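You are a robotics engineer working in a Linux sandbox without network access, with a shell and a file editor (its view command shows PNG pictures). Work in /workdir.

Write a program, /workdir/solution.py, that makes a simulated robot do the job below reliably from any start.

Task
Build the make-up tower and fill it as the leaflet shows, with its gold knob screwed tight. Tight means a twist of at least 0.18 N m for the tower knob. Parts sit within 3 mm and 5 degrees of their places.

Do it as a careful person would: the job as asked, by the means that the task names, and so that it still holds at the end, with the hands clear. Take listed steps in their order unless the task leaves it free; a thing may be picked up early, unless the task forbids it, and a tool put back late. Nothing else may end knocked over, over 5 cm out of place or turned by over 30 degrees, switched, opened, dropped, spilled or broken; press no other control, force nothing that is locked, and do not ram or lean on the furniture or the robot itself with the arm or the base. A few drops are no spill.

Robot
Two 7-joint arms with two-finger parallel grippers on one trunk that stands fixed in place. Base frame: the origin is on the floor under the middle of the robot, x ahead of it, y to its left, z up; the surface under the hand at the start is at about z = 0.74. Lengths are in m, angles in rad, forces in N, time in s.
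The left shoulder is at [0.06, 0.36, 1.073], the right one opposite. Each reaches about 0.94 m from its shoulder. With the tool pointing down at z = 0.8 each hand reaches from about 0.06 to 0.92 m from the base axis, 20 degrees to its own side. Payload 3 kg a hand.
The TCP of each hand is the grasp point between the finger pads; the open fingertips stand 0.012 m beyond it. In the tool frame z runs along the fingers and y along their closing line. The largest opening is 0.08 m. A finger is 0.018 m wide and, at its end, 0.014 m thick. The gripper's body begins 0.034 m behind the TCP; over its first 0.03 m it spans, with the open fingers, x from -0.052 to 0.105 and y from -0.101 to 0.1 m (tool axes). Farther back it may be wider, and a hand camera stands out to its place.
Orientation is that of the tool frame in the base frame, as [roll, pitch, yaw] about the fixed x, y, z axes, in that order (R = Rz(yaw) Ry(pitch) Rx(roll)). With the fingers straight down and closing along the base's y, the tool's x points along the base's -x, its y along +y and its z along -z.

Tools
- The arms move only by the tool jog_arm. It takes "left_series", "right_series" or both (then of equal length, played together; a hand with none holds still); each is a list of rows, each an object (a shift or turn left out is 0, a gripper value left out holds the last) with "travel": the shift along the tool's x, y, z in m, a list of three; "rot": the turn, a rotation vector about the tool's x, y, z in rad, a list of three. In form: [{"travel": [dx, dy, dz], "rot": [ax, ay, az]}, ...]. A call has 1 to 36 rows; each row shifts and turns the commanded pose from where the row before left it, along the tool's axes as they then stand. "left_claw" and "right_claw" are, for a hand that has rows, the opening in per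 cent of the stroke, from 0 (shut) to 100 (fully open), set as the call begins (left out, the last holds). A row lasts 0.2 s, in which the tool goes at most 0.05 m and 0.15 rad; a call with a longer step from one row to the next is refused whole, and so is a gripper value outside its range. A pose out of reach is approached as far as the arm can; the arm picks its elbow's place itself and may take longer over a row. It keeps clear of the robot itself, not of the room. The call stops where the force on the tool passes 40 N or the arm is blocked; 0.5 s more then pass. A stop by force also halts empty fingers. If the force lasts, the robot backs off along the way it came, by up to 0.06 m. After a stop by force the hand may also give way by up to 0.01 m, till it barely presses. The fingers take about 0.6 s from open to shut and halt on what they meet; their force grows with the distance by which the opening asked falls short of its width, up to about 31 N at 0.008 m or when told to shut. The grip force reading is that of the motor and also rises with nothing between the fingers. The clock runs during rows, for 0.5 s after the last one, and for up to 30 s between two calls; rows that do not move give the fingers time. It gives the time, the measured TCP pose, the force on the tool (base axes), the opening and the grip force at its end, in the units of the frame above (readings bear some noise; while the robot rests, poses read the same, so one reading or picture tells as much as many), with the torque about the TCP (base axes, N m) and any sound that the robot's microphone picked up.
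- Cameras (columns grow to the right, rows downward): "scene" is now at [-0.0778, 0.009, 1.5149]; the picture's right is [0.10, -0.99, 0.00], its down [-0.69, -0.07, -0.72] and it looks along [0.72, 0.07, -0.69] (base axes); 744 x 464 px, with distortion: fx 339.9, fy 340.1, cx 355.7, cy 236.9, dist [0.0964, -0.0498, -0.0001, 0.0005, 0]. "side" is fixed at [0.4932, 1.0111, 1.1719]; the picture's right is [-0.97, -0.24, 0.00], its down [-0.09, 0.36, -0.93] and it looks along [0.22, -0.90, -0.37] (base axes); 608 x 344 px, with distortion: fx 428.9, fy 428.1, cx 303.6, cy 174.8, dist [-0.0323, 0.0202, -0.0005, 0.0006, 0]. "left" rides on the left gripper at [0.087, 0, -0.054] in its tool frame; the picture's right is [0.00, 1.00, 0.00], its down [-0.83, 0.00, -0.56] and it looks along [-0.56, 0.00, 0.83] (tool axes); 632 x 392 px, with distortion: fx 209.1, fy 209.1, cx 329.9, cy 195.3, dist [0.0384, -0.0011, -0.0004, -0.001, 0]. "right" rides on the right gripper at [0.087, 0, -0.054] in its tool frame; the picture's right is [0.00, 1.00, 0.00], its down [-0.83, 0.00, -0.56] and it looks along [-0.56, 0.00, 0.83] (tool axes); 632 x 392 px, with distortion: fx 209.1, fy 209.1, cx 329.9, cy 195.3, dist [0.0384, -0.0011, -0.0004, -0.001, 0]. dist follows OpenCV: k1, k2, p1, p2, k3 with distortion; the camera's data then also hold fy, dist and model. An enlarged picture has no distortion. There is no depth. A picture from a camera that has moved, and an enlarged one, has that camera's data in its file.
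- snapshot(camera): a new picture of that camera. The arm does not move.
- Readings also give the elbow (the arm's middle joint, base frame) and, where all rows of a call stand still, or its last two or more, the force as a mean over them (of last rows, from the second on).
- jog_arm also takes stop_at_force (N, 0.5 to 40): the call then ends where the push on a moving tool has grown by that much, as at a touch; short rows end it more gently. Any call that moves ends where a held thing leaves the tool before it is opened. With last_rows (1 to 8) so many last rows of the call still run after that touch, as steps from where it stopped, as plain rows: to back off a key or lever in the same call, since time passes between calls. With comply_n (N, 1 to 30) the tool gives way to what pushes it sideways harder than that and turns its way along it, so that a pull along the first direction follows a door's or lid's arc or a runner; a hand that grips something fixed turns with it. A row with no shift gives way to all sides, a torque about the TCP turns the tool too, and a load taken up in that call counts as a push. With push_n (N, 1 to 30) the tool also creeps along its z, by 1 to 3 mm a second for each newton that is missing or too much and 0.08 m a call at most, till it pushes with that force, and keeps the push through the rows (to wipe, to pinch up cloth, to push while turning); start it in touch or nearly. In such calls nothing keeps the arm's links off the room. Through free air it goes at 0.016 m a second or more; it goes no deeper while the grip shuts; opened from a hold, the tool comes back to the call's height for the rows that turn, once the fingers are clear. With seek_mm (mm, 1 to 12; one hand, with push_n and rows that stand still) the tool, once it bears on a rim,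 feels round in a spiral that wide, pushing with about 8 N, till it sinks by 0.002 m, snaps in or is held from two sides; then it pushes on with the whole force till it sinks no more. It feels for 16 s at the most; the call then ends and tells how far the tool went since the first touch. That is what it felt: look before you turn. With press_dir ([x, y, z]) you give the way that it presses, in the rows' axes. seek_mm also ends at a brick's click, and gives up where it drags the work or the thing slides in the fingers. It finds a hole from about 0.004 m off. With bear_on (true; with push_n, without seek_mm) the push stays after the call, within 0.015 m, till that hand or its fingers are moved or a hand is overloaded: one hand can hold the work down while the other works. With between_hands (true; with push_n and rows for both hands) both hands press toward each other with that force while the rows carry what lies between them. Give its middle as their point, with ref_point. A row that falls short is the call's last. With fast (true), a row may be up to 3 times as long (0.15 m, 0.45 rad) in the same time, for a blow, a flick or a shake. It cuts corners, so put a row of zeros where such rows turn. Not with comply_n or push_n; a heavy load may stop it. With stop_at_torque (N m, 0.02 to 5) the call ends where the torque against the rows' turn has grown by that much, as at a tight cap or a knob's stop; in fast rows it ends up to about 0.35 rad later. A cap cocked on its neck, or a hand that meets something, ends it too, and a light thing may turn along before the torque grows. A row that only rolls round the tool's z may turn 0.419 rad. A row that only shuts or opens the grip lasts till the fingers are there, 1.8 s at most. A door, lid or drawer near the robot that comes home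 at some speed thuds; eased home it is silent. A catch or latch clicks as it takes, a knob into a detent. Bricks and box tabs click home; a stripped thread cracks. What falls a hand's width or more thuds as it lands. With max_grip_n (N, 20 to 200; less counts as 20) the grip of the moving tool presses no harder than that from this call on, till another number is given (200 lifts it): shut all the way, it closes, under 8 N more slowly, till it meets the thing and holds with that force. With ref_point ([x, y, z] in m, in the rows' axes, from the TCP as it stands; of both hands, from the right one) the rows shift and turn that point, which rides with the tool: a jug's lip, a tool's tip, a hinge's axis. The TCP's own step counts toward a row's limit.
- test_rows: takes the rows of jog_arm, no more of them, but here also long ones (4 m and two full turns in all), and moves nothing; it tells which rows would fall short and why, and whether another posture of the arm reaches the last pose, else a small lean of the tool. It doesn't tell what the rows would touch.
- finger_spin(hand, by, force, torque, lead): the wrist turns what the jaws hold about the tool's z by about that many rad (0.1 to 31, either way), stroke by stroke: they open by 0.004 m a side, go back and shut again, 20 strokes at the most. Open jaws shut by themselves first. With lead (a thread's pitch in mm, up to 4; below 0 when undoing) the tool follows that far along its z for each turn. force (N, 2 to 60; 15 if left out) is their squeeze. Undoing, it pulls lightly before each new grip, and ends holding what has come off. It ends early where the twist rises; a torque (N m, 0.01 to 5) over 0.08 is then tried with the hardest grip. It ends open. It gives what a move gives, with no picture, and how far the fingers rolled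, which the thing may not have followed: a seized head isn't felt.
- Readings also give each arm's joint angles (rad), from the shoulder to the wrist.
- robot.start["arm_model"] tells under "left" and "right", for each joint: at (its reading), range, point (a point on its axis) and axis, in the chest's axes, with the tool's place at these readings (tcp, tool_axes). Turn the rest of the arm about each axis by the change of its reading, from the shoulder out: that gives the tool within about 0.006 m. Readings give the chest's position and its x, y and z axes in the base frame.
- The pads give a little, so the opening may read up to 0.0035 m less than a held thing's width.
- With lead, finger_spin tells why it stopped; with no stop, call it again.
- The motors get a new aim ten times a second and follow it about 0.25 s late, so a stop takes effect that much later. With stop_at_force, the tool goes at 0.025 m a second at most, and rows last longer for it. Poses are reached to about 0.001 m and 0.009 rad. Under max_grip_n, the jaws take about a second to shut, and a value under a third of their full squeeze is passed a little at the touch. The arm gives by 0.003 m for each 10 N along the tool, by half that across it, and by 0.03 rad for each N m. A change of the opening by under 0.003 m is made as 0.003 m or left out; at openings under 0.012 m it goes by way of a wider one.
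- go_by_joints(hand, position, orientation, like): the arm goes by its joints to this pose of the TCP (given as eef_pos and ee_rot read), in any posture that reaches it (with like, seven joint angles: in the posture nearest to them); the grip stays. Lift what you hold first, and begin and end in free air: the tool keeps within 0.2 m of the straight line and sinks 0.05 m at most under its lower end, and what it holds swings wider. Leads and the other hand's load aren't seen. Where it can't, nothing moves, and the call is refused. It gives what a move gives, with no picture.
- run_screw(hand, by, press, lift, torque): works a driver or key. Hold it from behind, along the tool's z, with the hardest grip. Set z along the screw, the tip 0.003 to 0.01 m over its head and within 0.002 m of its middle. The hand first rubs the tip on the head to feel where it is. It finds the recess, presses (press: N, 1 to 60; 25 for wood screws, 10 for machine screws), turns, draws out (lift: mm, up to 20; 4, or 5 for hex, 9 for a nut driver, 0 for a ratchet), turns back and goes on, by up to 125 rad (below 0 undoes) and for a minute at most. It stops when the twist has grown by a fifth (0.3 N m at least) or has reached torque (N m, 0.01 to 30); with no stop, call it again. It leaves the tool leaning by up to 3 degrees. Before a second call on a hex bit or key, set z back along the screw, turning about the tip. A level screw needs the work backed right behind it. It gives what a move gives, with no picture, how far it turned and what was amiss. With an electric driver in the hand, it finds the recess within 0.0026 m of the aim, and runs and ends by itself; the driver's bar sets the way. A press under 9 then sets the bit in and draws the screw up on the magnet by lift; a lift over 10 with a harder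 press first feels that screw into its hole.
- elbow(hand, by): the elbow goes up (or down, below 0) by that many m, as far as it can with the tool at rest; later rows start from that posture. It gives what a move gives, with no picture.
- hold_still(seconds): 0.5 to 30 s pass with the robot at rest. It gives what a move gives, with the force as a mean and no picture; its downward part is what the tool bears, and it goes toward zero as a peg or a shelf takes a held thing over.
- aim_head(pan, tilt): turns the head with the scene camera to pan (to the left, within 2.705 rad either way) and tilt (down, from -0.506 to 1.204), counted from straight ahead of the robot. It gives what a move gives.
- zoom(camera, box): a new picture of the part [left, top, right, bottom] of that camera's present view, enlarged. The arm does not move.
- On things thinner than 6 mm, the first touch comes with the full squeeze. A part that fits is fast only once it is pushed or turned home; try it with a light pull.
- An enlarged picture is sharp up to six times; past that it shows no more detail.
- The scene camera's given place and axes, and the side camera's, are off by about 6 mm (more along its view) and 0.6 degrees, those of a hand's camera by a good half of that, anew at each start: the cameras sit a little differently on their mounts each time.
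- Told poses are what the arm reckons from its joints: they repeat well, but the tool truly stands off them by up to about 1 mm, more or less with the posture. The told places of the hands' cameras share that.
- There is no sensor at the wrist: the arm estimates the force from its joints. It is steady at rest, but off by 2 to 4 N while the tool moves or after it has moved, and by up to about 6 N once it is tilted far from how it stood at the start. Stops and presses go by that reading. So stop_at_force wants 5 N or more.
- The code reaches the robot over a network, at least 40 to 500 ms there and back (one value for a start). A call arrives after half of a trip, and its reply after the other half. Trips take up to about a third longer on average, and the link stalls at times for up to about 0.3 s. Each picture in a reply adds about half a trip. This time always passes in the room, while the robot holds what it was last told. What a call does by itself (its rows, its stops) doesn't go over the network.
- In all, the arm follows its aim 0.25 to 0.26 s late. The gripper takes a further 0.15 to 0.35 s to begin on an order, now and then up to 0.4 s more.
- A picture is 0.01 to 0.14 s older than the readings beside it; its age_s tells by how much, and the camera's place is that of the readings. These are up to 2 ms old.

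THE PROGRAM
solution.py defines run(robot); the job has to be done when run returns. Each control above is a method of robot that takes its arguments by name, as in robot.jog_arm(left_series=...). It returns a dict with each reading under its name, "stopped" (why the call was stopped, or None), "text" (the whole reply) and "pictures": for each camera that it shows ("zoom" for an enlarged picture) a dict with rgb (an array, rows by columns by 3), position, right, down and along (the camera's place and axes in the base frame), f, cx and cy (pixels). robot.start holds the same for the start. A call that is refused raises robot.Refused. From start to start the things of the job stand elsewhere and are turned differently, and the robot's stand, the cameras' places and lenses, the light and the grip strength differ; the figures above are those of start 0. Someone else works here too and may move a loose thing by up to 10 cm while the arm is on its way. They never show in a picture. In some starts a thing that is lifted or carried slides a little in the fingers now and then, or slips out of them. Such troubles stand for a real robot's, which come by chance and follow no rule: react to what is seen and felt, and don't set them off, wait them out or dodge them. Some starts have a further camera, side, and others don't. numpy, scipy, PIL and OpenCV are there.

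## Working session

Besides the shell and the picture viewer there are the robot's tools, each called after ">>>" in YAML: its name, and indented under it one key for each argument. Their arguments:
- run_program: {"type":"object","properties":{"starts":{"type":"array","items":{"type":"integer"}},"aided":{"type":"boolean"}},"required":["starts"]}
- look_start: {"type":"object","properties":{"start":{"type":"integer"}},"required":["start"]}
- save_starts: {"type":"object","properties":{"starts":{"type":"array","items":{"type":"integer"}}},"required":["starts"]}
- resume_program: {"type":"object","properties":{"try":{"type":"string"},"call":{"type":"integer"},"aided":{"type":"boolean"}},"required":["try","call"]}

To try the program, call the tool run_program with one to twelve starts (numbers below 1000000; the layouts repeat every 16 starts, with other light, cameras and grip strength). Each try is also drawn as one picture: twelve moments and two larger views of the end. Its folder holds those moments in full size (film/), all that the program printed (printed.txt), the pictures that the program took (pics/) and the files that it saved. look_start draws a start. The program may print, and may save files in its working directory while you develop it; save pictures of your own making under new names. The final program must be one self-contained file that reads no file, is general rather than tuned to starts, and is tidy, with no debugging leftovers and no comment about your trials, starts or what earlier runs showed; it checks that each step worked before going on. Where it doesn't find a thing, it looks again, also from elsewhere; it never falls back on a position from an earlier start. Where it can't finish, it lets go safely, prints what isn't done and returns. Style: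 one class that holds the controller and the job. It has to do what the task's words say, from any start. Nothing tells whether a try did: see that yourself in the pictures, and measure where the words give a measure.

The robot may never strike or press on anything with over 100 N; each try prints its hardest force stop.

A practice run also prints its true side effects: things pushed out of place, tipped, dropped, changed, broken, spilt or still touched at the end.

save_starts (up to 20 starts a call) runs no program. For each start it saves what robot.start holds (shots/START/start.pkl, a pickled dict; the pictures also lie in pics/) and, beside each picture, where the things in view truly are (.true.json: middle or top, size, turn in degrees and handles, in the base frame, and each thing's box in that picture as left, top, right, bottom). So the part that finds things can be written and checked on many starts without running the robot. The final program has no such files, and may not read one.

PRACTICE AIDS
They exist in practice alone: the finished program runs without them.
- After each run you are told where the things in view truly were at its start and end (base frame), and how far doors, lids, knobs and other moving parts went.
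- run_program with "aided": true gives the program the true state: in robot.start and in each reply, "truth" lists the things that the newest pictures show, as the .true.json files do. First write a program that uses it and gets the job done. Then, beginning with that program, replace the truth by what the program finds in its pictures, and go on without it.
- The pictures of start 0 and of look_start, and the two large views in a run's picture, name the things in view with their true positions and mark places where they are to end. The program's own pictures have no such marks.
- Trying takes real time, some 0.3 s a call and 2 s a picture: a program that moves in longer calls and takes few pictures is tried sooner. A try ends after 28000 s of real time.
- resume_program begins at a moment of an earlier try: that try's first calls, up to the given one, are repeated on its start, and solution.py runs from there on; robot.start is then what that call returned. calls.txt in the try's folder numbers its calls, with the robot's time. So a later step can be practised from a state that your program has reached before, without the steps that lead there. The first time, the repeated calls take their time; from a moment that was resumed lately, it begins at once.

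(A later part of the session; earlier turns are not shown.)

```bash
cd /workdir && sed -n 420,830p src/d_job.py
```

```text
            walls[walls[:, 5] < centre_of(thing)[2] + 2, 5] -= 4.5
        best = Record(cost=np.inf)
        for option, hand in product(options, self.hands):
            if option.cost >= best.cost or not option.puts:
                continue
            points = option.hold.points
            takes = [self.trouble(hand, pose @ option.grip, points, walls) for pose in option.takes]
            if option.cost + min(takes) >= best.cost:
                continue
            puts = [self.trouble(hand, pose @ option.grip, points, walls) + righting_trouble(hand, thing.model, pose, points, walls)
                    for pose in option.puts]
            cost = option.cost + min(takes) + min(puts)
            if cost < best.cost:
                best = Record(cost=cost, thing=thing, hand=hand, hold=option.hold, grip=option.grip,
                              take=option.takes[np.argmin(takes)], put=option.puts[np.argmin(puts)])
        return best

    def trouble(self, hand, tool, points, walls):
        """What a pose costs a hand; more for each time that one like it has been tried in vain."""
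        tries = sum(other is hand and distance(tool, tried) < 20 and angle_between(tool, tried) < 0.3 for other, tried in self.tried_takes)
        return awkwardness(hand, tool, points, walls, self.least_room) + 3 * tries

    def in_the_way_of(self, thing, goals):
        """The loose parts that keep the hands from taking a thing to one of the goals."""
        movable = [other for other in self.loose if other is not thing and other.kind not in ('rack', 'divider')]
        movable.sort(key=lambda other: min(distance(other.pose, pose) for pose in [thing.pose, *goals]))
        for count in range(1, 5):
            plan = self.plan(thing, goals, ignored=movable[:count])
            if plan.cost < np.inf:
                points = [arm_points(plan.hand, pose @ plan.grip, plan.hold.points) for pose in (plan.take, plan.put)]
                return [other for other in movable[:count] if clearance(np.vstack(points), uprights([other])) < self.least_room]
        return []

    def table_room(self):
        """For each cell of the map, how far it is from the table's edge and from foreign things."""
        cells = np.pad(self.free_cells, 1).astype(np.uint8)
        return cv2.distanceTransform(cells, cv2.DIST_L2, 5)[1:-1, 1:-1].ravel() * MAP_STEP

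    def free_spots(self, thing, keep_clear=()):
        """Poses on the table, the nearest first, where a thing can stand well apart from all else."""
        margin = 120 if has_fallen(thing) and thing.model.radius < 40 else 70
        spots = MAP_CELLS[self.table_room() > thing.model.radius + margin - 25]
        gaps = sideways_gaps(spots, np.vstack([self.walls(thing), *keep_clear])).min(1) - thing.model.radius
        spots, gaps = spots[gaps > 25], gaps[gaps > 25]
        farness = self.distances_from_shoulders(spots).min(0)
        costs = np.linalg.norm(spots - thing.pose[:3, 3], axis=1) + 5 * np.maximum(0, margin - gaps) + 5 * np.maximum(0, farness - 740)
        return [pose_of(spots[i]) for i in best_apart(spots, -costs, 40, 4)]

    def choose_work_place(self, base):
        """Where both hands reach all of the tower and the least has to be put aside. Gives that too."""
        spots = MAP_CELLS[self.table_room() > base.model.radius + 10]
        others = self.things(base)
        gaps = np.array([sideways_gaps(spots, uprights([thing])).min(1) for thing in others]) - base.model.radius
        farness = self.distances_from_shoulders(spots).max(0)
        trouble = np.array([{'rack': 1000, 'large tier': 3}.get(thing.kind, 1) for thing in others])
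        costs = np.maximum(0, farness - 715) / 22 + trouble @ (gaps < 22) + 0.004 * np.maximum(0, 60 - gaps).sum(0)
        best = costs.argmin()
        return pose_of(spots[best]), [thing for thing, gap in zip(others, gaps[:, best]) if gap < 22]

    # -------------------------------------------------------------- taking and placing

    def side_views(self, hand, thing, tool):
        """A view from beside this tool pose, if from there the thing shows only its edge."""
        if not shows_edge_only(thing, hand.hold):
            return []
        sides = [tool @ pose_of((0, aside, 0)) for aside in (-70, 70)]
        self.travel(hand, max(sides, key=lambda side: spare_reach(hand, side)), hand.hold.opening)
        return [self.look_at(hand, thing)]

    def pick(self, plan):
        """Takes a thing as planned and measures how it sits in the fingers."""
        hand, thing, grip = plan.hand, plan.thing, plan.grip
        DEV.plan(self, plan)  #DEV
        if len(self.tried_takes) >= MOST_TAKES_IN_A_ROW:
            raise Setback('all these takes have brought no further part into the tower')
        thing.pose, hand.hold, opening, self.suspect = plan.take, plan.hold, plan.hold.opening, thing
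        self.tried_takes.append((hand, thing.pose @ grip))
        self.make_way_for(hand)
        views = self.side_views(hand, thing, thing.pose @ grip)
        self.travel(hand, thing.pose @ grip, opening)
        self.check_surroundings(hand, thing.pose[:3, 3])
        self.refit(thing, [*views, self.look_at(hand, thing)], STANDING)
        self.lower(hand, shifted(thing.pose @ grip, UP * 2 * has_fallen(thing)))
        self.refit(thing, [*views, self.look_at(hand, thing)], STANDING_STILL, (3, 2, 1.2, 0.7, 0.5))
        if has_fallen(thing):
            self.move(hand, [shifted(thing.pose @ grip, -UP * 1.5)], 2, stop_at_force=8)
        elif distance(hand.tool, thing.pose @ grip) > 1:
            self.move(hand, [thing.pose @ grip], 5)
        self.set_opening(hand, 0, max_grip_n=plan.hold.squeeze)
        if not -3.8 < hand.gap - plan.hold.width < 1.5:
            raise Setback(f'the fingers did not close on the {thing.kind}')
        self.loose.remove(thing)
        hand.part, hand.grip = thing, centred(plan.hold, inverse(hand.tool) @ thing.pose)

    def follow_grip(self, hand, view):
        """Allows for any slide of the held part in the fingers, and tells whether the view bears its pose out.
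        They flatten a pot a little. A divider that is held by its faces shows only its edge, which tells too little."""
        part, others = hand.part, self.things()
        part.pose = hand.tool @ hand.grip
        pose = hand.tool @ np.diag([1, 0.96 if part.kind == 'pot' else 1, 1, 1]) @ hand.grip
        frame = pose_of(hand.tool[:3, 3], about_z(heading(hand.tool)))
        freedom = np.array(HELD) * [1, 1, 1, 1, 1, part.model.period > 0]
        fit = fit_edges(part.model, pose, [view], others, freedom, (1.2, 0.7, 0.5), frame)
        DEV.fit(self, 'grip', Record(**{**vars(part), 'pose': pose}), [view], fit, frame)  #DEV
        if shows_edge_only(part, hand.hold) or fit.count < 15 or fit.support > 0.85:
            return True
        starts = [(0, (10, 5, 2, 1.2, 0.7, 0.5, 0.5)), *[(slide, (1.2, 0.7, 0.5)) for slide in np.arange(-4.5, 14, 1.5)]]
        slid = max((fit_edges(part.model, shifted(pose, -UP * slide), [view], others, freedom, reaches, frame)
                    for slide, reaches in starts), key=lambda fit: fit.support)
        DEV.fit(self, 'slid', Record(**{**vars(part), 'pose': pose}), [view], slid, frame)  #DEV
        if slid.support > max(0.4, fit.support + 0.12):
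            hand.grip = inverse(hand.tool) @ slid.pose @ inverse(pose) @ part.pose
            DEV.say('  SLID', part.kind)  #DEV
        return slid.support > 0.4

    def bring(self, hand, goal, hover, guide=None):
        """Brings the held part to hover over its place, which moves with the guide. Gives the place."""
        self.travel(hand, goal @ inverse(hand.grip))
        self.check_surroundings(hand, goal[:3, 3])
        if guide:
            goal = self.follow_tower(guide, goal, self.look_at(hand, guide), STANDING_HIGH)
        self.follow_grip(hand, self.look(hand, apply(hand.tool @ hand.grip, hand.part.model.hull)))
        self.lower(hand, shifted(goal, UP * hover) @ inverse(hand.grip))
        return self.aim(hand, goal, hover, guide)

    def aim(self, hand, goal, hover, guide):
        """Looks at the held part and its place together and lines them up. Gives the place."""
        points = apply(hand.tool @ hand.grip, hand.part.model.hull)
        if guide:
            edges = apply(guide.pose, guide.model.edges[:, :3])
            points = np.vstack([points, edges[np.linalg.norm((edges - goal[:3, 3])[:, :2], axis=1) < hand.part.model.radius + 45]])
        view = self.look(hand, points)
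        if not self.follow_grip(hand, view) and guide:
            raise Setback(f'the {hand.part.kind} does not sit in the fingers as it should')
        if guide:
            goal = self.follow_tower(guide, goal, view, STANDING_STILL, (2, 1.2, 0.7, 0.5))
        self.move(hand, [shifted(goal, UP * hover) @ inverse(hand.grip)], 5)
        return goal

    def press(self, hand, goal, beyond=5.0, force=10):
        """Lowers the held part till it bears. Gives how far it then stands above its place."""
        self.move(hand, [shifted(goal, -UP * beyond) @ inverse(hand.grip)], 2, stop_at_force=force)
        proud = (hand.tool @ hand.grip)[2, 3] - goal[2, 3]
        DEV.press(self, hand, goal)  #DEV
        if hand.tool[2, 3] > hand.aim[2, 3] + 1:
            self.move(hand, [shifted(hand.aim, UP * (hand.tool - hand.aim)[2, 3])])
        return proud

    def release(self, hand):
        """Lets go of the held part, which counts as loose until it is seen in its place."""
        part = hand.part
        part.pose = hand.tool @ hand.grip
        hand.part = None
        self.set_opening(hand, hand.hold.opening)
        self.loose.append(part)
        return part

    def put_on_table(self, hand, goal):
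        self.bring(hand, goal, 14 if shows_edge_only(hand.part, hand.hold) else 5)
        self.press(hand, goal, 15)
        part = self.release(hand)
        self.travel(hand, hand.aim)
        if has_fallen(part) or hand.hold in FALLEN_HOLDS[part.kind]:
            self.loose.remove(part)
            if not self.examine(part):
                raise Setback(f'the {part.kind} is not where it was put')
        else:
            part.pose = on_table(part.pose)
            self.refit(part, [self.look_at(hand, part)], STANDING)
        self.suspect = None

    def put_in_tower(self, hand, goal, step):
        """Pushes the held part home, lets go of it and checks how it sits."""
        guide = self.part(step.parent)
        if step.kind != 'knob' or distance(hand.part.pose, goal) > step.proud:
            goal = self.push_home(hand, self.bring(hand, goal, step.hover, guide), step, guide)
        if step.kind == 'knob':
            self.screw_tight(hand)
        part = self.release(hand)
        self.travel(hand, hand.aim)
        part.pose = goal
        self.refit(part, [self.look_at(hand, part), *self.side_views(hand, part, hand.aim)], SEATED, (2, 1.2, 0.7, 0.5))
        if not sits_at(part, goal):
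            raise Setback(f'the {step.kind} does not sit in its place')
        if 'tier' not in step.kind:
            part.pose = goal
        self.join(part, guide)

    def push_home(self, hand, goal, step, guide):
        """Tries a few times to push the held part into its place. One that keeps stopping
        part of the way in is home as well, but has slid in the fingers."""
        for tries_left in (2, 1, 0):
            if self.press(hand, goal, step.beyond) < (step.proud if tries_left else max(step.proud, step.depth - 3)):
                return goal
            self.move(hand, [shifted(goal, UP * step.hover) @ inverse(hand.grip)], 10)
            goal = self.aim(hand, goal, step.hover, guide)
        raise Setback(f'the {step.kind} does not go into its place')

    def join(self, part, parent):
        """Counts a loose part as a part of the tower."""
        self.loose.remove(part)
        self.tower.append(part)
        part.parent, self.tried_takes, self.suspect, self.least_room = parent, [], None, USUAL_ROOM

    def screw_tight(self, hand):
        """Screws the held knob down until it takes the torque."""
        for _ in range(5):
            self.note(self.robot.finger_spin(hand=hand.name, by=25, force=25, torque=KNOB_TORQUE, lead=KNOB_PITCH))
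            hand.aim = hand.tool
            DEV.say('spin', hand.tool[:3, 3], hand.gap, self.reply['text'][self.reply['text'].find('fingers rolled'):].replace(chr(10),' | '))  #DEV
            if self.reply['stopped']:
                break
        if 'torque' not in (self.reply['stopped'] or ''):
            self.release(hand)
            raise Setback('the knob does not come tight')

    def measure_tower(self):
        """Fits the base and the tiers anew, from several sides. Gives the views."""
        points = np.vstack([apply(part.pose, part.model.hull) for part in self.tower])
        views = self.circle_round(self.free_hand_near(points.mean(0)), points, tall=True)
        for kind in ('base', 'large tier', 'small tier'):
            self.refit(self.part(kind), views, TWISTED, (2, 2, 1.2, 0.7, 0.5), np.linspace(-0.14, 0.14, 9))
        DEV.say('NOTE twists', np.degrees(self.twists()), 'base', self.part('base').pose[:3, 3], np.degrees(heading(self.part('base').pose)))  #DEV
        return views

    def twists(self):
        """How far each tier is turned against the base."""
        return np.array([wrap(heading(self.part(kind).pose) - heading(self.part('base').pose), QUARTER)
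                         for kind in ('large tier', 'small tier')])

    def square_tiers(self):
        """Tightening the knob turns the tiers within the play of their pegs; this turns them back by the top post."""
        tier = self.part('small tier')
        for _ in range(3):
            self.measure_tower()
            if np.abs(self.twists()).max() < 0.035:
                break
            plan = self.plan(tier, [tier.pose])
            if plan.cost == np.inf:
                break
            hand = plan.hand
            self.make_way_for(hand)
            self.travel(hand, plan.take @ plan.grip, plan.hold.opening)
            self.lower(hand, plan.take @ plan.grip)
            self.set_opening(hand, 0, max_grip_n=plan.hold.squeeze)
            turn_back = plan.take @ pose_of(rotation=about_z(-self.twists().mean())) @ inverse(plan.take)
            self.jog(hand, between(hand, hand.aim, turn_back @ hand.aim, [0.25, 0.5, 0.75, 1]))
            self.set_opening(hand, plan.hold.opening)
            self.move_thing(self.part('large tier'), turn_back @ self.part('large tier').pose)
        self.tiers_are_square = True

    # -------------------------------------------------------------- the leaflet's steps

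    def put_aside(self, thing, keep_clear=()):
        """Stands a thing on a free spot within easy reach. Tells whether there was a way to."""
        plan = self.plan(thing, self.free_spots(thing, keep_clear), fetching=True)
        if plan.cost < np.inf:
            self.carry_to_table(plan)
        return plan.cost < np.inf

    def carry_to_table(self, plan):
        self.pick(plan)
        self.put_on_table(plan.hand, plan.put)

    def put_down(self, hand):
        """Sets the held part down on a free spot, from where it is taken anew."""
        part, grip, walls = hand.part, inverse(hand.grip), self.walls()
        part.pose = hand.tool @ hand.grip
        ways = [Record(goal=goal, cost=cost + awkwardness(hand, goal @ grip, hand.hold.points, walls))
                for cost, goals in settings_down(part, hand.hold, grip, self.free_spots(part)) for goal in goals]
        if all(way.cost == np.inf for way in ways):
            raise Setback(f'there is no room to set the {part.kind} down')
        self.make_way_for(hand)
        self.put_on_table(hand, min(ways, key=lambda way: way.cost).goal)

    def clear_way(self, things, goals):
        """Puts aside something that keeps one of the things from the goals, or that thing itself. Tells whether it could."""
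        for thing in things:
            keep_clear = [np.array([[*pose[:2, 3], *pose[:2, 3], 130, TABLE_Z] for pose in (thing.pose, *goals)])]
            if any(self.put_aside(other, keep_clear) for other in [*self.in_the_way_of(thing, goals), thing]):
                return True
            if any(self.put_aside(other, keep_clear) for other in self.in_the_way_of(thing, self.free_spots(thing))):
                return True
        return False

    def prepare(self, things, goals, fetching=False):
        """A plan that takes one of the things to one of the goals. First moves what makes that
        impossible; where nothing can be moved, the hands make do with less room."""
        for _ in range(6):
            plan = min((self.plan(thing, goals, fetching) for thing in things), key=lambda plan: plan.cost)
            if plan.cost < np.inf:
                return plan
            if not self.clear_way(things, goals):
                if self.least_room == TIGHT_ROOM:
                    break
                self.least_room = TIGHT_ROOM
        raise Setback(f'there is no way to take the {things[0].kind} to its place')

    def set_base(self):
        """Clears a work place and stands the base there."""
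        base = self.loose_of('base')[0]
        place, in_the_way = self.choose_work_place(base)
        DEV.say('work place', place[:3, 3], [thing.kind for thing in in_the_way])  #DEV
        for thing in in_the_way:
            self.carry_to_table(self.prepare([thing], self.free_spots(thing, [uprights([make_thing('base', place)])]), fetching=True))
        self.carry_to_table(self.prepare([base], [place]))
        self.join(base, None)

    def loose_of(self, kind):
        things = [thing for thing in self.loose if thing.kind == kind]
        if not things:
            raise Setback(f'no {kind} is to be seen')
        return things

    def open_places(self, step):
        places = [self.part(step.parent).pose @ place for place in step.places]
        return [place for place in places if not any(part.kind == step.kind and distance(part.pose, place) < 20 for part in self.tower)]

    def add(self, step):
        """Brings one more part of a step into the tower, or first stands up one that has fallen."""
        things, places = self.loose_of(step.kind), self.open_places(step)
        seated = [thing for thing, place in product(things, places) if step.kind != 'knob' and sits_at(thing, place)]
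        standing = [thing for thing in things if not has_fallen(thing)]
        if seated:
            self.join(seated[0], self.part(step.parent))
        elif not standing:
            self.carry_to_table(self.prepare(things[:1], self.free_spots(things[0])))
        elif not any(self.put_aside(thing) for thing in things if has_fallen(thing)):
            on_tower = [thing for thing in standing if distance(thing.pose, self.tower[0].pose) < 200 and thing.pose[2, 3] > TABLE_Z + 10]
            plan = self.prepare(on_tower or standing, places)
            self.pick(plan)
            self.put_in_tower(plan.hand, plan.put, step)

    def inspect(self):
        """Checks that the finished tower shows all its parts, and takes those that it does not for loose again."""
        views = self.measure_tower()
        DEV.say('NOTE inspect', ' '.join(f'{part.kind[:3]}{100 * colour_match(part, views, self.things(part)):.0f}' for part in self.tower))  #DEV
        for part in self.tower:
            if COUNTS[part.kind] > 1 and colour_match(part, views, self.things(part)) < -0.42:
                self.tower.remove(part)
                self.loose.append(part)
                raise Setback(f'a {part.kind} has left its place')

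    def work(self):
        if not all(hand.calibrated for hand in self.hands):
            self.calibrate()
        self.survey()
        for hand in self.hands:
            if hand.part:
                self.put_down(hand)
        if not self.tower:
            self.set_base()
        for step in STEPS:
            while self.open_places(step):
                self.add(step)
            if step.kind == 'knob' and not self.tiers_are_square:
                self.square_tiers()
        self.inspect()

    def draw_back(self):
        """Opens the empty hands and lifts them clear of what they were about."""
        for hand in self.hands:
            if hand.hold and not hand.part:
                self.set_opening(hand, max(hand.hold.opening, min(hand.gap + 6, FULL_OPENING)))
                self.move(hand, [shifted(hand.aim, UP * np.clip(1040 - hand.aim[2, 3], 0, 100))], 25)
                hand.hold = None
        self.rest()

    def attempt(self, action):
        """Tells whether an action went through; prints what kept it from that."""
        try:
            action()
        except (Setback, self.robot.Refused) as setback:
            print(f'Setback: {setback}.')
            DEV.setback(self, setback)  #DEV
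            return False
        return True

    def leave(self):
        """Sets down whatever is still held and parks the hands."""
        for hand in self.hands:
            if hand.part and not self.attempt(lambda: self.put_down(hand)) and hand.part:
                self.release(hand)
        self.attempt(self.draw_back)
        for hand in self.hands:
            self.attempt(lambda: self.go_to_station(hand, PARKED))

    def report(self):
        lacking = {kind: COUNTS[kind] - sum(part.kind == kind for part in self.tower) for kind in HOLDS}
        faults = [f'{count} x {kind} not in place' for kind, count in lacking.items() if count]
        if not faults and np.abs(self.twists()).max() > np.radians(5):
            faults.append('the tiers are turned against the base')
        print('Not done: ' + ', '.join(faults) + '.' if faults else 'The tower is built and filled, and its knob is tight.')

    def build(self):
        setbacks, most_parts = 0, 0
        while setbacks < MOST_SETBACKS_IN_A_ROW and not self.attempt(self.work):
            self.attempt(self.draw_back)
            setbacks = 1 if len(self.tower) > most_parts else setbacks + 1
            most_parts = max(most_parts, len(self.tower))
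        self.leave()
        self.report()


def run(robot):
    DEV.begin(robot)  #DEV
    TowerBuilder(robot).build()
```

```bash
cd /workdir && cat src/c_room.py
```

```text
# ------------------------------------------------------------------ room for the hands

FINGERS_DOWN = np.diag([-1.0, 1.0, -1.0])
FOREIGN_HEIGHT = 300.0
ROW_SHIFT, ROW_TURN = 45.0, 0.135
USUAL_ROOM, TIGHT_ROOM = 2.5, 0.8
LEAST_SPARE_REACH = 8.0


def tool_axes(yaw, tilt=0.0):
    """Fingers down and closing along the level direction yaw + 90 degrees, then tilted about that."""
    return about_z(yaw) @ rotation_of([0, -tilt, 0]) @ FINGERS_DOWN


def wrist_of(hand, tool):
    """The wrist's middle, and the direction from there out to the tool's axis."""
    on_axis = tool[:3, 3] - 207 * tool[:3, 2]
    outward = on_axis - hand.shoulder
    outward = outward - (outward @ tool[:3, 2]) * tool[:3, 2]
    outward /= np.linalg.norm(outward)
    return on_axis - 88 * outward, outward


def spare_reach(hand, tool):
    return 717 - np.linalg.norm(wrist_of(hand, tool)[0] - hand.shoulder)


def within_reach(hand, tool):
    """The pose, drawn in toward the shoulder as far as it takes to reach it."""
    inward = (hand.shoulder - tool[:3, 3]) * [1, 1, 0]
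    for _ in range(3):
        tool = shifted(tool, inward / np.linalg.norm(inward) * max(0, LEAST_SPARE_REACH - spare_reach(hand, tool)))
    return tool


def wrist_roll(hand, tool):
    """The last joint's angle from the middle of its range, anticlockwise as seen from above."""
    outward = wrist_of(hand, tool)[1] @ tool[:3, :3]
    return wrap(np.arctan2(-outward[1], -outward[0]) + hand.side * QUARTER / 2)


def wound_heading(hand, tool):
    """The tool's heading, counted on so that the wrist's stop never lies between two such headings."""
    x, y, _ = tool[:3, 3] - hand.shoulder
    near = np.arctan2(y, x) + wrist_roll(hand, tool) - hand.side * QUARTER / 2
    return near + wrap(heading(tool) - near)


def between(hand, start, goal, shares):
    """Poses on the straight way from one tool pose to another."""
    first, last = wound_heading(hand, start), wound_heading(hand, goal)
    upright = about_z(-first) @ start[:3, :3]
    tipping = vector_of(upright.T @ about_z(-last) @ goal[:3, :3])
    return [pose_of(start[:3, 3] + share * (goal[:3, 3] - start[:3, 3]),
                    about_z(first + share * (last - first)) @ upright @ rotation_of(share * tipping)) for share in shares]


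def rows_needed(hand, start, goal, row_shift=ROW_SHIFT):
    first, last = wound_heading(hand, start), wound_heading(hand, goal)
    tipping = np.linalg.norm(vector_of(start[:3, :3].T @ about_z(first - last) @ goal[:3, :3]))
    return max(distance(start, goal) / row_shift, (abs(last - first) + tipping) / ROW_TURN)


def paced(hand, way, row_shift=ROW_SHIFT):
    """The poses, a row apart, in which the tool follows a way with a gentle start and stop."""
    marks = np.cumsum([0] + [rows_needed(hand, *leg, row_shift) + 1e-9 for leg in zip(way, way[1:])])
    count = 1 if marks[-1] < 0.4 else int(np.ceil(marks[-1])) + 2
    speeds = np.minimum(1, np.minimum(1 + np.arange(count), count - np.arange(count)) / 2.5)
    places = np.interp(np.cumsum(speeds) / speeds.sum() * marks[-1], marks, np.arange(len(way)))
    legs = np.minimum(places.astype(int), len(way) - 2)
    return [between(hand, way[leg], way[leg + 1], [place - leg])[0] for place, leg in zip(places, legs)]


def box_points(xs, ys, zs, step):
    axes = [np.linspace(low, high, 1 + int(np.ceil(abs(high - low) / step))) for low, high in (xs, ys, zs)]
    points = lattice(*axes)
    return points[((points == points.min(0)) | (points == points.max(0))).any(1)]


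def hand_points(gap, step=5.0, stroke=0.0):
    """Points on the outside of a hand with its camera, in the tool frame, and of what its fingers sweep in a stroke."""
    fingers = [box_points((-width, width), (side * (gap - stroke) / 2, side * (gap / 2 + depth)), zs, step)
               for side in (-1, 1) for width, depth, zs in ((9, 14, (-8, 12)), (10.5, 21, (-20, -8)), (10.5, 27, (-34, -20)))]
    body = [box_points(*box, 2 * step) for box in (
        ((-22, 22), (-102, 102), (-48, -34)), ((-30, 30), (-106, 106), (-100, -48)), ((-53, -22), (-45, 45), (-70, -44)),
        ((45, 70), (-30, 30), (-70, -43)), ((70, 106), (-30, 30), (-90, -49)))]
    flange = box_points((-45, 45), (-45, 45), (-190, -110), 5 * step)
    return np.vstack([*fingers, *body, flange])


def arm_points(hand, tool, points):
    """A hand's points in the base frame, with the underside of its wrist."""
    wrist = wrist_of(hand, tool)[0]
    return np.vstack([apply(tool, points), wrist + lattice((-50, 0, 50), (-50, 0, 50), [-65])])


def uprights(things):
    """The things as upright walls: rows of the two ends on the table, the half thickness and the top."""
    rows = []
    for thing in things:
        for solid in thing.model.solids:
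            top = apply(thing.pose, corners(solid))[:, 2].max()
            if solid.round and solid.hole > 50:
                rim = apply(thing.pose, np.c_[polar((solid.radius + solid.hole) / 2, np.linspace(0, TURN, 21)), np.full(21, solid.z1)])
                rows += [[*first[:2], *second[:2], 3.5, max(first[2], second[2])] for first, second in zip(rim, rim[1:])]
            elif solid.round:
                ends = apply(thing.pose, np.array([[*solid.at, solid.z0], [*solid.at, solid.z1]]))
                rows.append([*ends[0, :2], *ends[1, :2], solid.radius, top])
            else:
                middle = apply(thing.pose, solid.axes @ (solid.low + solid.high) / 2)[:2]
                halves = (thing.pose[:3, :3] @ solid.axes * (solid.high - solid.low) / 2).T[:, :2]
                longest, across, _ = sorted(halves, key=np.linalg.norm, reverse=True)
                strips = cell_centres(-1, 1, 10 / max(np.linalg.norm(across), 5))
                for centre in middle + strips[:, None] * across:
                    rows.append([*(centre - longest), *(centre + longest), np.linalg.norm(across) / len(strips), top])
    return np.array(rows).reshape(-1, 6)


def foreign_uprights(cells):
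    """The outline of whatever else stands on the table, as tall posts."""
    outlines = cv2.findContours(cells.astype(np.uint8), cv2.RETR_EXTERNAL, cv2.CHAIN_APPROX_NONE)[0]
    spots = [MAP_CELLS.reshape(*MAP_SHAPE, 3)[row, column, :2] for outline in outlines for column, row in outline[::3, 0]]
    return np.array([[*spot, *spot, 10, TABLE_Z + FOREIGN_HEIGHT] for spot in spots]).reshape(-1, 6)


def beyond_table_ends(table):
    """The cells to the left and right of the table, where a wall or furniture may stand."""
    near = cv2.dilate(table.astype(np.uint8), np.ones((21, 21), np.uint8)).astype(bool)
    return ~near & (np.abs(MAP_CELLS[:, 1]) > 600).reshape(MAP_SHAPE)


def sideways_gaps(points, walls):
    """The level distance from each point to each wall."""
    span = walls[:, 2:4] - walls[:, :2]
    x, y = points[:, :1] - walls[:, 0], points[:, 1:2] - walls[:, 1]
    along = np.clip((x * span[:, 0] + y * span[:, 1]) / ((span ** 2).sum(1) + 1e-9), 0, 1)
    return np.hypot(x - along * span[:, 0], y - along * span[:, 1]) - walls[:, 4]


def walls_near(points, walls, margin):
    middle = (points.min(0) + points.max(0))[None] / 2
    return walls[sideways_gaps(middle, walls)[0] < np.linalg.norm((points - middle)[:, :2], axis=1).max() + margin]


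def clearance(points, walls, most=15.0):
    """How far the points are from the walls, here and all the way straight up."""
    walls = walls_near(points, walls[walls[:, 5] > points[:, 2].min() - most], most)
    if not len(walls):
        return most
    points = points[points[:, 2] < walls[:, 5].max() + most]
    beside, above = sideways_gaps(points, walls), points[:, 2:] - walls[:, 5]
    return np.where((beside > 0) & (above > 0), np.hypot(beside, above), np.maximum(beside, above)).min(initial=most)


def lift_needed(points, walls, floor, margin=14.0):
    """How far the points must rise to pass over the walls and to stay above the floor."""
    walls = walls_near(points, walls, margin)
    rise = (walls[:, 5] + margin - points[:, 2:])[sideways_gaps(points, walls) < margin]
    return rise.max(initial=floor - points[:, 2].min())


def awkwardness(hand, tool, points, walls, least_room=USUAL_ROOM):
    """What a pose costs a hand in room, reach and roll; infinite where it cannot be taken."""
    spare = min(spare_reach(hand, tool), spare_reach(hand, shifted(tool, UP * max(30, 900 - tool[2, 3]))))
    roll = abs(wrist_roll(hand, tool))
    if spare < LEAST_SPARE_REACH or roll > 2.6:
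        return np.inf
    points = arm_points(hand, tool, points)
    behind_fingers = (points - tool[:3, 3]) @ tool[:3, 2] < -30
    room = min(clearance(points, walls), points[behind_fingers, 2].min() - TABLE_Z)
    if room < least_room or points[:, 2].min() < TABLE_Z - 1:
        return np.inf
    return (15 - room) / 4 + max(0, 40 - spare) / 15 + 0.15 * roll ** 2


def arch_over(heights):
    """The lowest curve without dips that passes over evenly spaced heights."""
    arch = np.array(heights, float)
    for first in range(len(arch)):
        for last in range(first + 2, len(arch)):
            arch[first:last + 1] = np.maximum(arch[first:last + 1], np.linspace(heights[first], heights[last], last - first + 1))
    return arch


def way_over(hand, goal, points, walls, floor):
    """Tool poses from above the hand's aim to above the goal that keep in reach and the points over the walls."""
    way = between(hand, hand.aim, goal, np.linspace(0, 1, 2 + int(2 * rows_needed(hand, hand.aim, goal))))
    for _ in range(4):
        heights = [pose[2, 3] + max(0, lift_needed(arm_points(hand, pose, points), walls, floor)) for pose in way]
        way = [shifted(pose, UP * (height - pose[2, 3])) for pose, height in zip(way, arch_over(heights))]
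        if all(spare_reach(hand, pose) > LEAST_SPARE_REACH - 4 for pose in way[1:]):
            break
        way[1:] = [within_reach(hand, pose) for pose in way[1:]]
    return way


# ------------------------------------------------------------------ the leaflet

def step_of(kind, parent, places, depth, hover=None, beyond=4.0, proud=2.0):
    """Parts of this kind go to the places on the parent and slide home by depth. They are lined up at the
    height hover and pushed toward a point beyond their place, and may then stand proud of it by so much."""
    return Record(kind=kind, parent=parent, places=places, depth=depth, hover=hover or depth + 3, beyond=beyond, proud=proud)


STEPS = [
    step_of('pot', 'base', [pose_of((*at, 12)) for at in RINGS], 7),
    step_of('divider', 'base', [pose_of((*polar(65.9, turn), 12), about_z(turn)) for turn in AXES], 10.3, hover=21),
    step_of('column', 'base', [pose_of((0, 0, 12))], 22),
    step_of('large tier', 'base', [pose_of((0, 0, 82))], 18),
    step_of('bottle', 'large tier', [pose_of((*at, 5.3)) for at in RINGS], 10.5, beyond=1.5),
    step_of('small tier', 'large tier', [pose_of((0, 0, 62))], 42),
    step_of('knob', 'large tier', [pose_of((0, 0, 92))], 11, beyond=1, proud=13),
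    step_of('lipstick', 'small tier', [pose_of((*at, 5)) for at in CUPS], 11, beyond=1.5),
]
COUNTS = {'base': 1, 'large tier': 1, 'small tier': 1, 'rack': 1, 'divider': 4, 'column': 1, 'pot': 4,
          'lipstick': 4, 'bottle': 4, 'knob': 1}


def hold_of(height, width, flat=None, at=(0, 0), squeeze=200):
    """Where a part is gripped: how high on it, the width and place of what the fingers close on,
    the axis across its faces if that is flat, and the hardest squeeze that it bears, in N."""
    opening = max(width + 9, 16)
    return Record(height=height, width=width, flat=flat, at=at, squeeze=squeeze, opening=opening,
                  points=hand_points(opening, stroke=(opening - width) * (width > 44)))


# Holds of standing parts; the height is that of the fingertips.
HOLDS = {'base': hold_of(21.8, 16, 'y'), 'pot': hold_of(20, 43, squeeze=20), 'divider': hold_of(24, 4, 'y'),
         'column': hold_of(49, 32), 'large tier': hold_of(65, 16, 'y'), 'bottle': hold_of(38.5, 16, squeeze=28),
         'small tier': hold_of(16.8, 30), 'knob': hold_of(3, 29), 'lipstick': hold_of(47.5, 20, squeeze=28)}
# Holds by which a part that stands too far away, or too close to another, is fetched to a better place.
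FETCHING_HOLDS = {'small tier': hold_of(6.5, 26, at=CUPS[0]), 'large tier': hold_of(7.5, 33.4, at=RINGS[0]), 'divider': hold_of(14, 70, 'x')}
# Holds of fallen parts; the height is that at which the pads touch.
FALLEN_HOLDS = {
    'base': [hold_of(29, 16, axis) for axis in 'xy'],
    'pot': [hold_of(height, 43, squeeze=20) for height in (10, 20, 32)] + [hold_of(20, 40, 'z', squeeze=20)],
    'divider': [*[hold_of(height, 70, 'x') for height in (8, 14, 20, 26, 32)], hold_of(10, 4, 'y'), hold_of(35, 4, 'y'), hold_of(22.7, 45.4, 'z')],
    'column': [hold_of(height, 32) for height in (15, 35, 58)],
    'large tier': [hold_of(77, 16, axis) for axis in 'xy'],
    'bottle': [hold_of(height, width, squeeze=28) for height, width in ((10, 27), (22, 27), (32, 27), (48, 16))] + [hold_of(27, 54, 'z', squeeze=28)],
    'small tier': [hold_of(25, 30)],
    'knob': [hold_of(height, 29) for height in (5, 10, 15)] + [hold_of(11, 22, 'z')],
    'lipstick': [hold_of(height, 20, squeeze=28) for height in (12, 34, 54)] + [hold_of(34, 68, 'z', squeeze=28)],
}
LYING_COST = 25
TILTS = [0, 0.2, -0.2, 0.4, -0.4, 0.6, -0.6, 0.8, -0.8, 1.0, -1.0]

# How far a fit may shift and turn a part, in mm and rad.
STANDING = (6, 6, 0.3, 0.001, 0.001, 0.15)
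STANDING_HIGH = (6, 6, 0.5, 0.002, 0.002, 0.1)
STANDING_STILL = (1, 1, 0.2, 0.001, 0.001, 0.01)
TWISTED = (3, 3, 0.5, 0.003, 0.003, 0.05)
SEATED = (1, 1, 0.5, 0.01, 0.01, 0.05)
IN_SLOT = (1.5, 1, 0.5, 0.01, 0.005, 0.02)
HELD = (0.1, 0.1, 2, 0.003, 0.03, 0.02)


def make_thing(kind, pose):
    return Record(kind=kind, model=MODELS[kind], pose=pose, parent=None)


def on_table(pose):
    """A pose stood upright on the table."""
    return pose_of((*pose[:2, 3], TABLE_Z), about_z(heading(pose)))


def settled(pose):
    """A pose, stood upright on the table if it nearly does so."""
    return on_table(pose) if lean(pose) < 0.1 and pose[2, 3] < TABLE_Z + 4 else pose


def stances_of(shape):
    """The upright poses at the table's origin in which a part is looked for."""
    lopsided = shape.period > QUARTER or shape is MODELS['small tier']
    return [pose_of(UP * TABLE_Z, about_z(turn)) for turn in (cell_centres(0, shape.period, 0.3) if lopsided else [0])]


def has_fallen(thing):
    return lean(thing.pose) > (0.3 if thing.kind == 'divider' else 0.1)


def centre_of(thing):
    return apply(thing.pose, thing.model.centre)


def stands_in(thing, slot):
    return thing.kind == 'divider' and not has_fallen(thing) and distance(thing.pose, slot) < 8


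def shows_turn(thing):
    """Whether a turn about the vertical changes how a thing looks."""
    return thing.model.period > 0 or np.sin(lean(thing.pose)) > 0.3


def shows_edge_only(thing, hold):
    """Whether the camera of a hand that takes this hold sees a thing edge on."""
    return thing.kind == 'divider' and hold.flat == 'y'


def sits_at(thing, place):
    """Whether a part is where it belongs, and upright and turned as it should be."""
    turn = wrap(heading(thing.pose) - heading(place), thing.model.period) if thing.model.period else 0
    return distance(thing.pose, place) < 3 and lean(thing.pose) < 0.07 and abs(turn) < 0.085


def grips_of(shape, hold, tilt):
    """The different tool poses, in the part's frame, in which the fingers can close on a hold with this tilt."""
    height = hold.height + 12 * np.cos(tilt) + 9 * abs(np.sin(tilt))
    span = 0.1 if hold.flat or not shape.period else TURN if any(hold.at) else shape.period
    grips = [pose_of((*hold.at, height), tool_axes(yaw + QUARTER * (hold.flat == 'x'), tilt)) for yaw in np.arange(0, span - 0.01, TURN / 24)]
    walls, points = uprights([Record(model=shape, pose=np.eye(4))]), hand_points(hold.opening)
    return [grip for grip in grips if clearance(apply(grip, points), walls) > 0.3]


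def centred(hold, grip):
    """A part's pose in the tool frame once the fingers have closed on it and lined it up."""
    at, closing = np.array([*hold.at, hold.height]), grip[1, :3]
    lined_up = np.round(closing) if hold.flat else closing * [1, 1, 0]
    rotation = grip[:3, :3] @ rotation_of(np.cross(lined_up, closing))
    return pose_of(apply(grip, at) * [1, 0, 1] - rotation @ at, rotation)


def turns_of(shape):
    """The turns about its own axis after which a part fits its place again."""
    return [pose_of(rotation=about_z(turn)) for turn in np.arange(0, TURN - 0.01, shape.period or TURN / 24)]


def standing_options(thing, goals, fetching):
    """The ways to take a standing part to one of the goals. Each has a cost, a hold, a grip, and the
    part's alike poses to choose from where it is taken and where it is put."""
    turns = turns_of(thing.model)
    takes, puts = [thing.pose @ turn for turn in turns], [goal @ turn for goal in goals for turn in turns]
    holds = [(HOLDS[thing.kind], 0)] + [(hold, 6) for kind, hold in FETCHING_HOLDS.items() if fetching and kind == thing.kind]
    return [Record(cost=cost + 8 * abs(tilt), hold=hold, grip=grip, takes=takes, puts=puts)
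            for (hold, cost), tilt in product(holds, TILTS if fetching or thing.kind != 'knob' else [0])
            for grip in grips_of(thing.model, hold, tilt)]


def closing_lines(thing, hold):
    """The nearly level directions along which the fingers can close on a hold of a fallen part."""
    axis = thing.pose[:3, 'xyz'.index(hold.flat or 'z')]
    if hold.flat:
        lines = [axis, -axis]
    else:
        across = np.cross(axis, UP + [1e-6, 0, 0])
        lines = [rotation_of(turn * axis) @ across / np.linalg.norm(across) for turn in np.arange(0, TURN, TURN / 12)]
    return [closing for closing in lines if abs(closing[2]) < (0.6 if hold.flat else 0.3)]


def fallen_grips(thing, hold):
    """Tool poses in the frame of a fallen part, each with a cost. The part may lie off the pads'
    middle, toward their lowest corner, so that the fingers keep above what it lies on."""
    outside = np.vstack([thing.model.hull, thing.model.skin[:, :3]])
    for closing, tilt in product(closing_lines(thing, hold), np.arange(-1.1, 1.11, 0.1)):
        yaw, roll = np.arctan2(-closing[0], closing[1]), np.arcsin(closing[2])
        axes = about_z(yaw) @ rotation_of([roll, 0, 0]) @ tool_axes(0, tilt)
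        corner = np.array([9 * np.clip(3 * tilt, -1, 1), 0, 12])
        for share in (0, 0.3, 0.55, 0.87) if hold.flat else (0, 0.3, 0.55):
            grip = inverse(thing.pose) @ pose_of(apply(thing.pose, UP * hold.height) - axes @ (share * corner), axes)
            x, y, z = apply(inverse(grip), outside).T
            if z.min() > -31 and np.abs(y[(np.abs(x) < 10) & (z < 13)]).max(initial=0) < hold.width / 2 + 1:
                yield 2 * share + 4 * tilt ** 2 + 15 * roll ** 2 + abs(hold.height - thing.model.centre[2]) / 60, grip


def settings_down(thing, hold, grip, spots):
    """The ways to set a part down on one of the spots with this grip, as a cost and the part's poses: upright;
    or leaning, if it is squat enough to settle; or else lying with its top toward the robot, to be stood up later."""
    leans = [(0, 0)] + [(side * 0.3, 3) for side in (-1, 1) if thing.kind in ('pot', 'knob')]
    if thing.model.radius < 40 and hold.flat != 'y':
        leans += [(side * (QUARTER + off), LYING_COST + 5 * abs(off)) for side in (-1, 1) for off in (0, -0.3, 0.3)]
    upright, face_up = (np.arctan2(-grip[axis, 0], -grip[axis, 2]) for axis in (2, 1))
    tilts = [(wrap(upright + angle), cost) for angle, cost in leans]
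    if hold.flat == 'z':
        tilts = [(wrap(face_up, np.pi) if thing.kind == 'divider' else 0, LYING_COST + 3)]
    for tilt, cost in tilts:
        rotation = tool_axes(0, tilt) @ grip[:3, :3].T
        stance = pose_of((*-(rotation @ thing.model.centre)[:2], -(thing.model.hull @ rotation[2]).min()), rotation)
        if abs(tilt) < 1.15 and apply(stance @ grip, hold.points)[:, 2].min() > 0:
            stances = [pose_of(rotation=about_z(turn)) @ stance for turn in np.arange(0, TURN, TURN / 16)]
            yield cost + 4 * tilt ** 2, [spot @ stance for spot in spots for stance in stances if cost < LYING_COST or stance[0, 2] < -0.7]


def righting_trouble(hand, shape, pose, points, walls):
    """What it will cost a hand to get at a part from its top, if that is put down lying."""
    if lean(pose) < 1:
        return 0
    tool = pose_of(apply(pose, shape.centre) + 15 * UP, tool_axes(np.arctan2(-pose[1, 2], -pose[0, 2]), 0.5))
    return min(10, awkwardness(hand, tool, points, walls))


def fallen_options(thing, spots):
    """The ways to take a fallen part and set it down on one of the spots, the cheapest first."""
    options = [Record(cost=cost + extra, hold=hold, grip=grip, takes=[thing.pose], puts=puts)
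               for hold in FALLEN_HOLDS[thing.kind] for cost, grip in fallen_grips(thing, hold)
               for extra, puts in settings_down(thing, hold, grip, spots)]
    return sorted(options, key=lambda option: option.cost)
```

```bash
cd /workdir && cat dev/dg.py && python dev/dg.py 026 | cut -c1-260 | head -150; cat dev/drops.py
```

```text
import sys,glob,re
W=int(sys.argv[2]) if len(sys.argv)>2 else 0
for d in sorted(glob.glob(f'/workdir/runs/{sys.argv[1]}*')):
    L=open(d+'/log.txt').read().splitlines(); out=[]; last=None
    for i,l in enumerate(L):
        c=l[1:].split()[0] if l.startswith('[') else ''
        if ' PICK ' in l:
            m=re.search(r'PICK (\w+)( tier)? (\w).*leans (\S+) (\S+) tools (\S+) (\S+)',l); a,b,t,u=map(float,m.groups()[3:])
            out.append(f' {m[1][:3]}{m[3].upper()}'+(f'{{{a:.1f}>{b:.1f},{t:.1f}>{u:.1f}}}' if a>.1 else f'~{t:.1f}' if t>.05 else ''))
        elif ' PRESS ' in l:
            z=float(re.search(r'PRESS [a-z ]+\[([^\]]*)\]',l)[1].split()[2]); out.append(f'({z:.1f})' if abs(z)>1.2 else '.')
        elif 'SLID' in l: out.append(f'<SLID@{c}>')
        elif 'SETBACK' in l:
            s=l[l.index('SETBACK')+8:][:50]
            out.append(f'\n  !{c} {s}' if s!=last else f' !{c}'); last=s
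        elif 'NOTE fallen' in l: m=re.search(r'fallen ([a-z ]+) \[.*-> \[(.*?)\] axis \[(.*?)\] col (\S+) sup (\S+)',l); out.append(f' [F{c} {m[1][:3]} '+','.join(f'{float(x):.0f}' for x in m[2].split())+f' z{float(m[3].split()[2]):.1f} {m[4]}/{m[5]}]')
        elif 'NOTE DROP' in l: out.append(' DROP@'+','.join(f'{float(x):.0f}' for x in re.search(r'DROP [a-z ]+\[(.*?)\]',l)[1].split()))
        elif 'NOTE twists' in l: out.append(' tw'+re.sub(' +',' ',re.search(r'twists (\[.*?\])',l)[1]))
        elif 'NOTE inspect' in l: out.append(' min '+min(l.split()[4:],key=lambda s:int(s[3:])))
        elif '] spin' in l: out.append(' sp'+re.search(r'rolled: (\d+)',l)[1])
    print(d.split('/')[-1][4:],''.join(out))
start0  potL. lipR. basL. potL. potL DROP@705,21,854
  !144 the pot has slipped out of the fingers [F199 pot 674,-2,778 z-0.1 0.62/0.66] potR{1.7>0.3,0.4>1.0}. [F234 pot 787,-462,740 z1.0 0.72/0.82] potL. potR DROP@618,-9,854 !269 [F323 pot 616,-6,759 z1.0 0.60/0.83] potR. potL~0.4. colR DROP@657,34,854
  !383 the column has slipped out of the fingers [F440 col 655,47,795 z-0.3 0.59/0.91] colL{1.8>1.6,0.0>0.3}. [F472 col 724,235,755 z0.0 0.74/0.89] colL{1.6>0.0,0.5>1.1}. [F504 col 673,277,740 z1.0 0.64/0.91] colL. larL~0.2(18.0)(18.0)(18.0)
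  !559 the large tier does not go into its place
  !601 the right hand was stopped on its way: stopped in  !644 [F695 div 597,476,776 z0.2 0.75/0.29]
  !696 the right hand was stopped on its way: out of reac !698 !700 !702 !704 !709
start11  botR. basR~0.4. potL. potL DROP@688,23,854
  !124 the pot has slipped out of the fingers [F179 pot 852,-4,760 z0.0 0.55/0.69] potL{1.5>0.3,0.4>0.8}. [F211 pot 664,516,740 z1.0 0.73/0.86] potL. potL DROP@615,38,855 !244 [F297 pot 626,-61,770 z0.4 0.70/0.67] potR{1.1>0.0,0.3>0.8}(-2.0) [F329 pot 656,-528
  !389 the column has slipped out of the fingers [F444 col 668,-27,778 z-0.0 0.54/0.91]
  !444 there is no way to take the column to its place !451 !455 !459 !463 !467 !471
start14  basL. potR DROP@676,-49,854
  !78 the pot has slipped out of the fingers [F134 pot 686,-67,770 z0.3 0.54/0.78] [F147 pot 593,238,740 z1.0 0.69/0.89] potR{1.3>0.0,0.4>0.9}. [F182 pot 657,-523,739 z1.0 0.73/0.60] potL. potR. potR. potL DROP@755,58,856 !268 [F324 pot 755,59,760 z1.0 0.73/0.
  !361 the column has slipped out of the fingers [F416 col 743,-54,779 z-0.1 0.65/0.81] colR{1.6>1.6,0.1>0.2}. [F449 col 696,-503,755 z0.0 0.71/0.85] colR{1.6>0.0,0.5>1.1}. [F481 col 677,-532,739 z1.0 0.63/0.87] colR. larL~0.6(17.9)(18.2)(17.8)
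  !538 the large tier does not go into its place [F591 div 656,-72,792 z-0.6 -0.35/0.34] [F603 div 629,51,771 z-0.1 -0.34/0.26] [F615 div 854,-132,757 z0.8 -0.25/0.15] [F627 div 672,70,794 z-0.9 -0.41/0.30] [F639 div 688,-3,787 z-0.1 -0.28/0.34] [F651 lip 820,
start15  colR. basL~0.2. potL. potL. potL DROP@630,-17,854
  !145 the pot has slipped out of the fingers [F200 pot 632,-15,759 z1.0 0.51/0.90] potR. potL~0.4 DROP@765,89,854 !236 [F292 pot 722,201,762 z0.0 0.44/0.76] potL{1.6>0.3,0.6>0.7}. [F326 pot 724,201,740 z1.0 0.72/0.87] potL. colR DROP@678,-49,854
  !361 the column has slipped out of the fingers [F416 col 679,-49,762 z1.0 0.64/0.90] colR. larL~0.2(17.1)(17.4)(17.4)
  !474 the large tier does not go into its place
  !519 the right hand was stopped on its way: stopped in  !563 !605
  !653 the right hand was stopped on its way: out of reac !655 !657 !659 !664
start2  potL
  !54 the pot is not where it was [F78 pot 610,82,740 z1.0 0.73/0.91] potL. basL
  !106 the base is not where it was [F130 bas 759,54,740 z1.0 0.71/0.92] basL. potL. potL DROP@705,50,854
  !185 the pot has slipped out of the fingers [F240 pot 710,62,772 z0.2 0.58/0.81] potL{1.4>0.0,0.6>0.8}. [F272 pot 657,292,740 z1.0 0.74/0.93] potL. potL. potL DROP@722,107,855 !328 [F382 pot 685,84,782 z-0.1 0.63/0.77] potR{1.7>0.3,0.4>1.0}<SLID@396>. [F418 
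  !454 the column has slipped out of the fingers [F510 col 626,510,769 z-0.0 -0.26/0.40] [F524 col 723,-261,728 z1.0 -0.37/0.20] [F538 col 646,453,798 z-0.5 -0.26/0.33] [F550 col 673,425,809 z-0.9 -0.38/0.46] [F565 lip 617,-129,749 z-0.0 0.72/0.80]
  !565 no column is to be seen [F617 col 709,478,748 z-0.2 -0.01/0.54] [F629 col 636,395,744 z0.4 0.14/0.34] [F644 col 727,-256,732 z1.0 -0.40/0.23] [F657 col 653,-151,709 z1.0 -0.29/0.34] [F669 lip 617,-129,749 z0.0 0.75/0.78] !669 [F722 col 632,513,770 z-0.1
# dev only: lets parts go in mid air
_bring=TowerBuilder.bring
def _dropping(self,hand,goal,hover,guide=None):
    if not hasattr(self,'rng'):
        self.rng=np.random.default_rng(int(abs(self.robot.start['left_eef_pos'][0])*1e4)+int(self.robot.start['pictures']['left']['rgb'].sum())+DROP_SEED)
        self.drop_at={k:set(self.rng.permutation(COUNTS[k])[:DROP_EACH]) for k in DROP_KINDS}
    kind=hand.part.kind; n=sum(p.kind==kind for p in self.tower)
    if (guide or kind=='base') and n in self.drop_at.get(kind,()):
        self.drop_at[kind].discard(n); r=self.rng.random()
        if r<DROP_OVER or r>0.5+DROP_OVER/2:
            share=self.rng.uniform(0.75,1) if r<DROP_OVER else self.rng.uniform(0,0.3)
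            self.travel(hand,between(hand,hand.aim,goal@inverse(hand.grip),[share])[0])
        else: self.move(hand,[shifted(hand.aim,UP*self.rng.uniform(35,90))])
        DEV.say('NOTE DROP',kind,(hand.tool@hand.grip)[:3,3].round())
        hand.part=None
        self.jog(hand,paced(hand,[hand.aim,shifted(hand.aim,[*self.rng.uniform(-20,20,2),40])],8),hand.hold.opening+6)
        raise Setback(f'the {kind} has slipped out of the fingers')
    return _bring(self,hand,goal,hover,guide)
TowerBuilder.bring=_dropping
DROP_SEED=0; DROP_OVER=0.0; DROP_EACH=1; DROP_KINDS=list(HOLDS)
def only(*kinds):
    global STEPS
    STEPS=[s for s in STEPS if s.kind in kinds]
    if 'small tier' not in kinds: TowerBuilder.inspect=lambda s:None
SHIFT_AT={}
_bring2=TowerBuilder.bring
def _shifting(self,hand,goal,hover,guide=None):
    kind=hand.part.kind
    if guide and SHIFT_AT.get(kind)==sum(p.kind==kind for p in self.tower) and kind not in self.__dict__.setdefault('shifted',[]):
        self.shifted.append(kind); rng=np.random.default_rng(int(self.robot.start['pictures']['left']['rgb'].sum())+len(self.shifted)); base=self.tower[0]
        new=shifted(base.pose@pose_of(rotation=about_z(rng.uniform(-.3,.3))),np.r_[polar(rng.uniform(15,80),rng.uniform(0,TURN)),0])
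        DEV.say('NOTE SHIFT',(new-base.pose)[:3,3]); goal=new@inverse(base.pose)@goal; self.move_thing(base,new)
    return _bring2(self,hand,goal,hover,guide)
TowerBuilder.bring=_shifting
```

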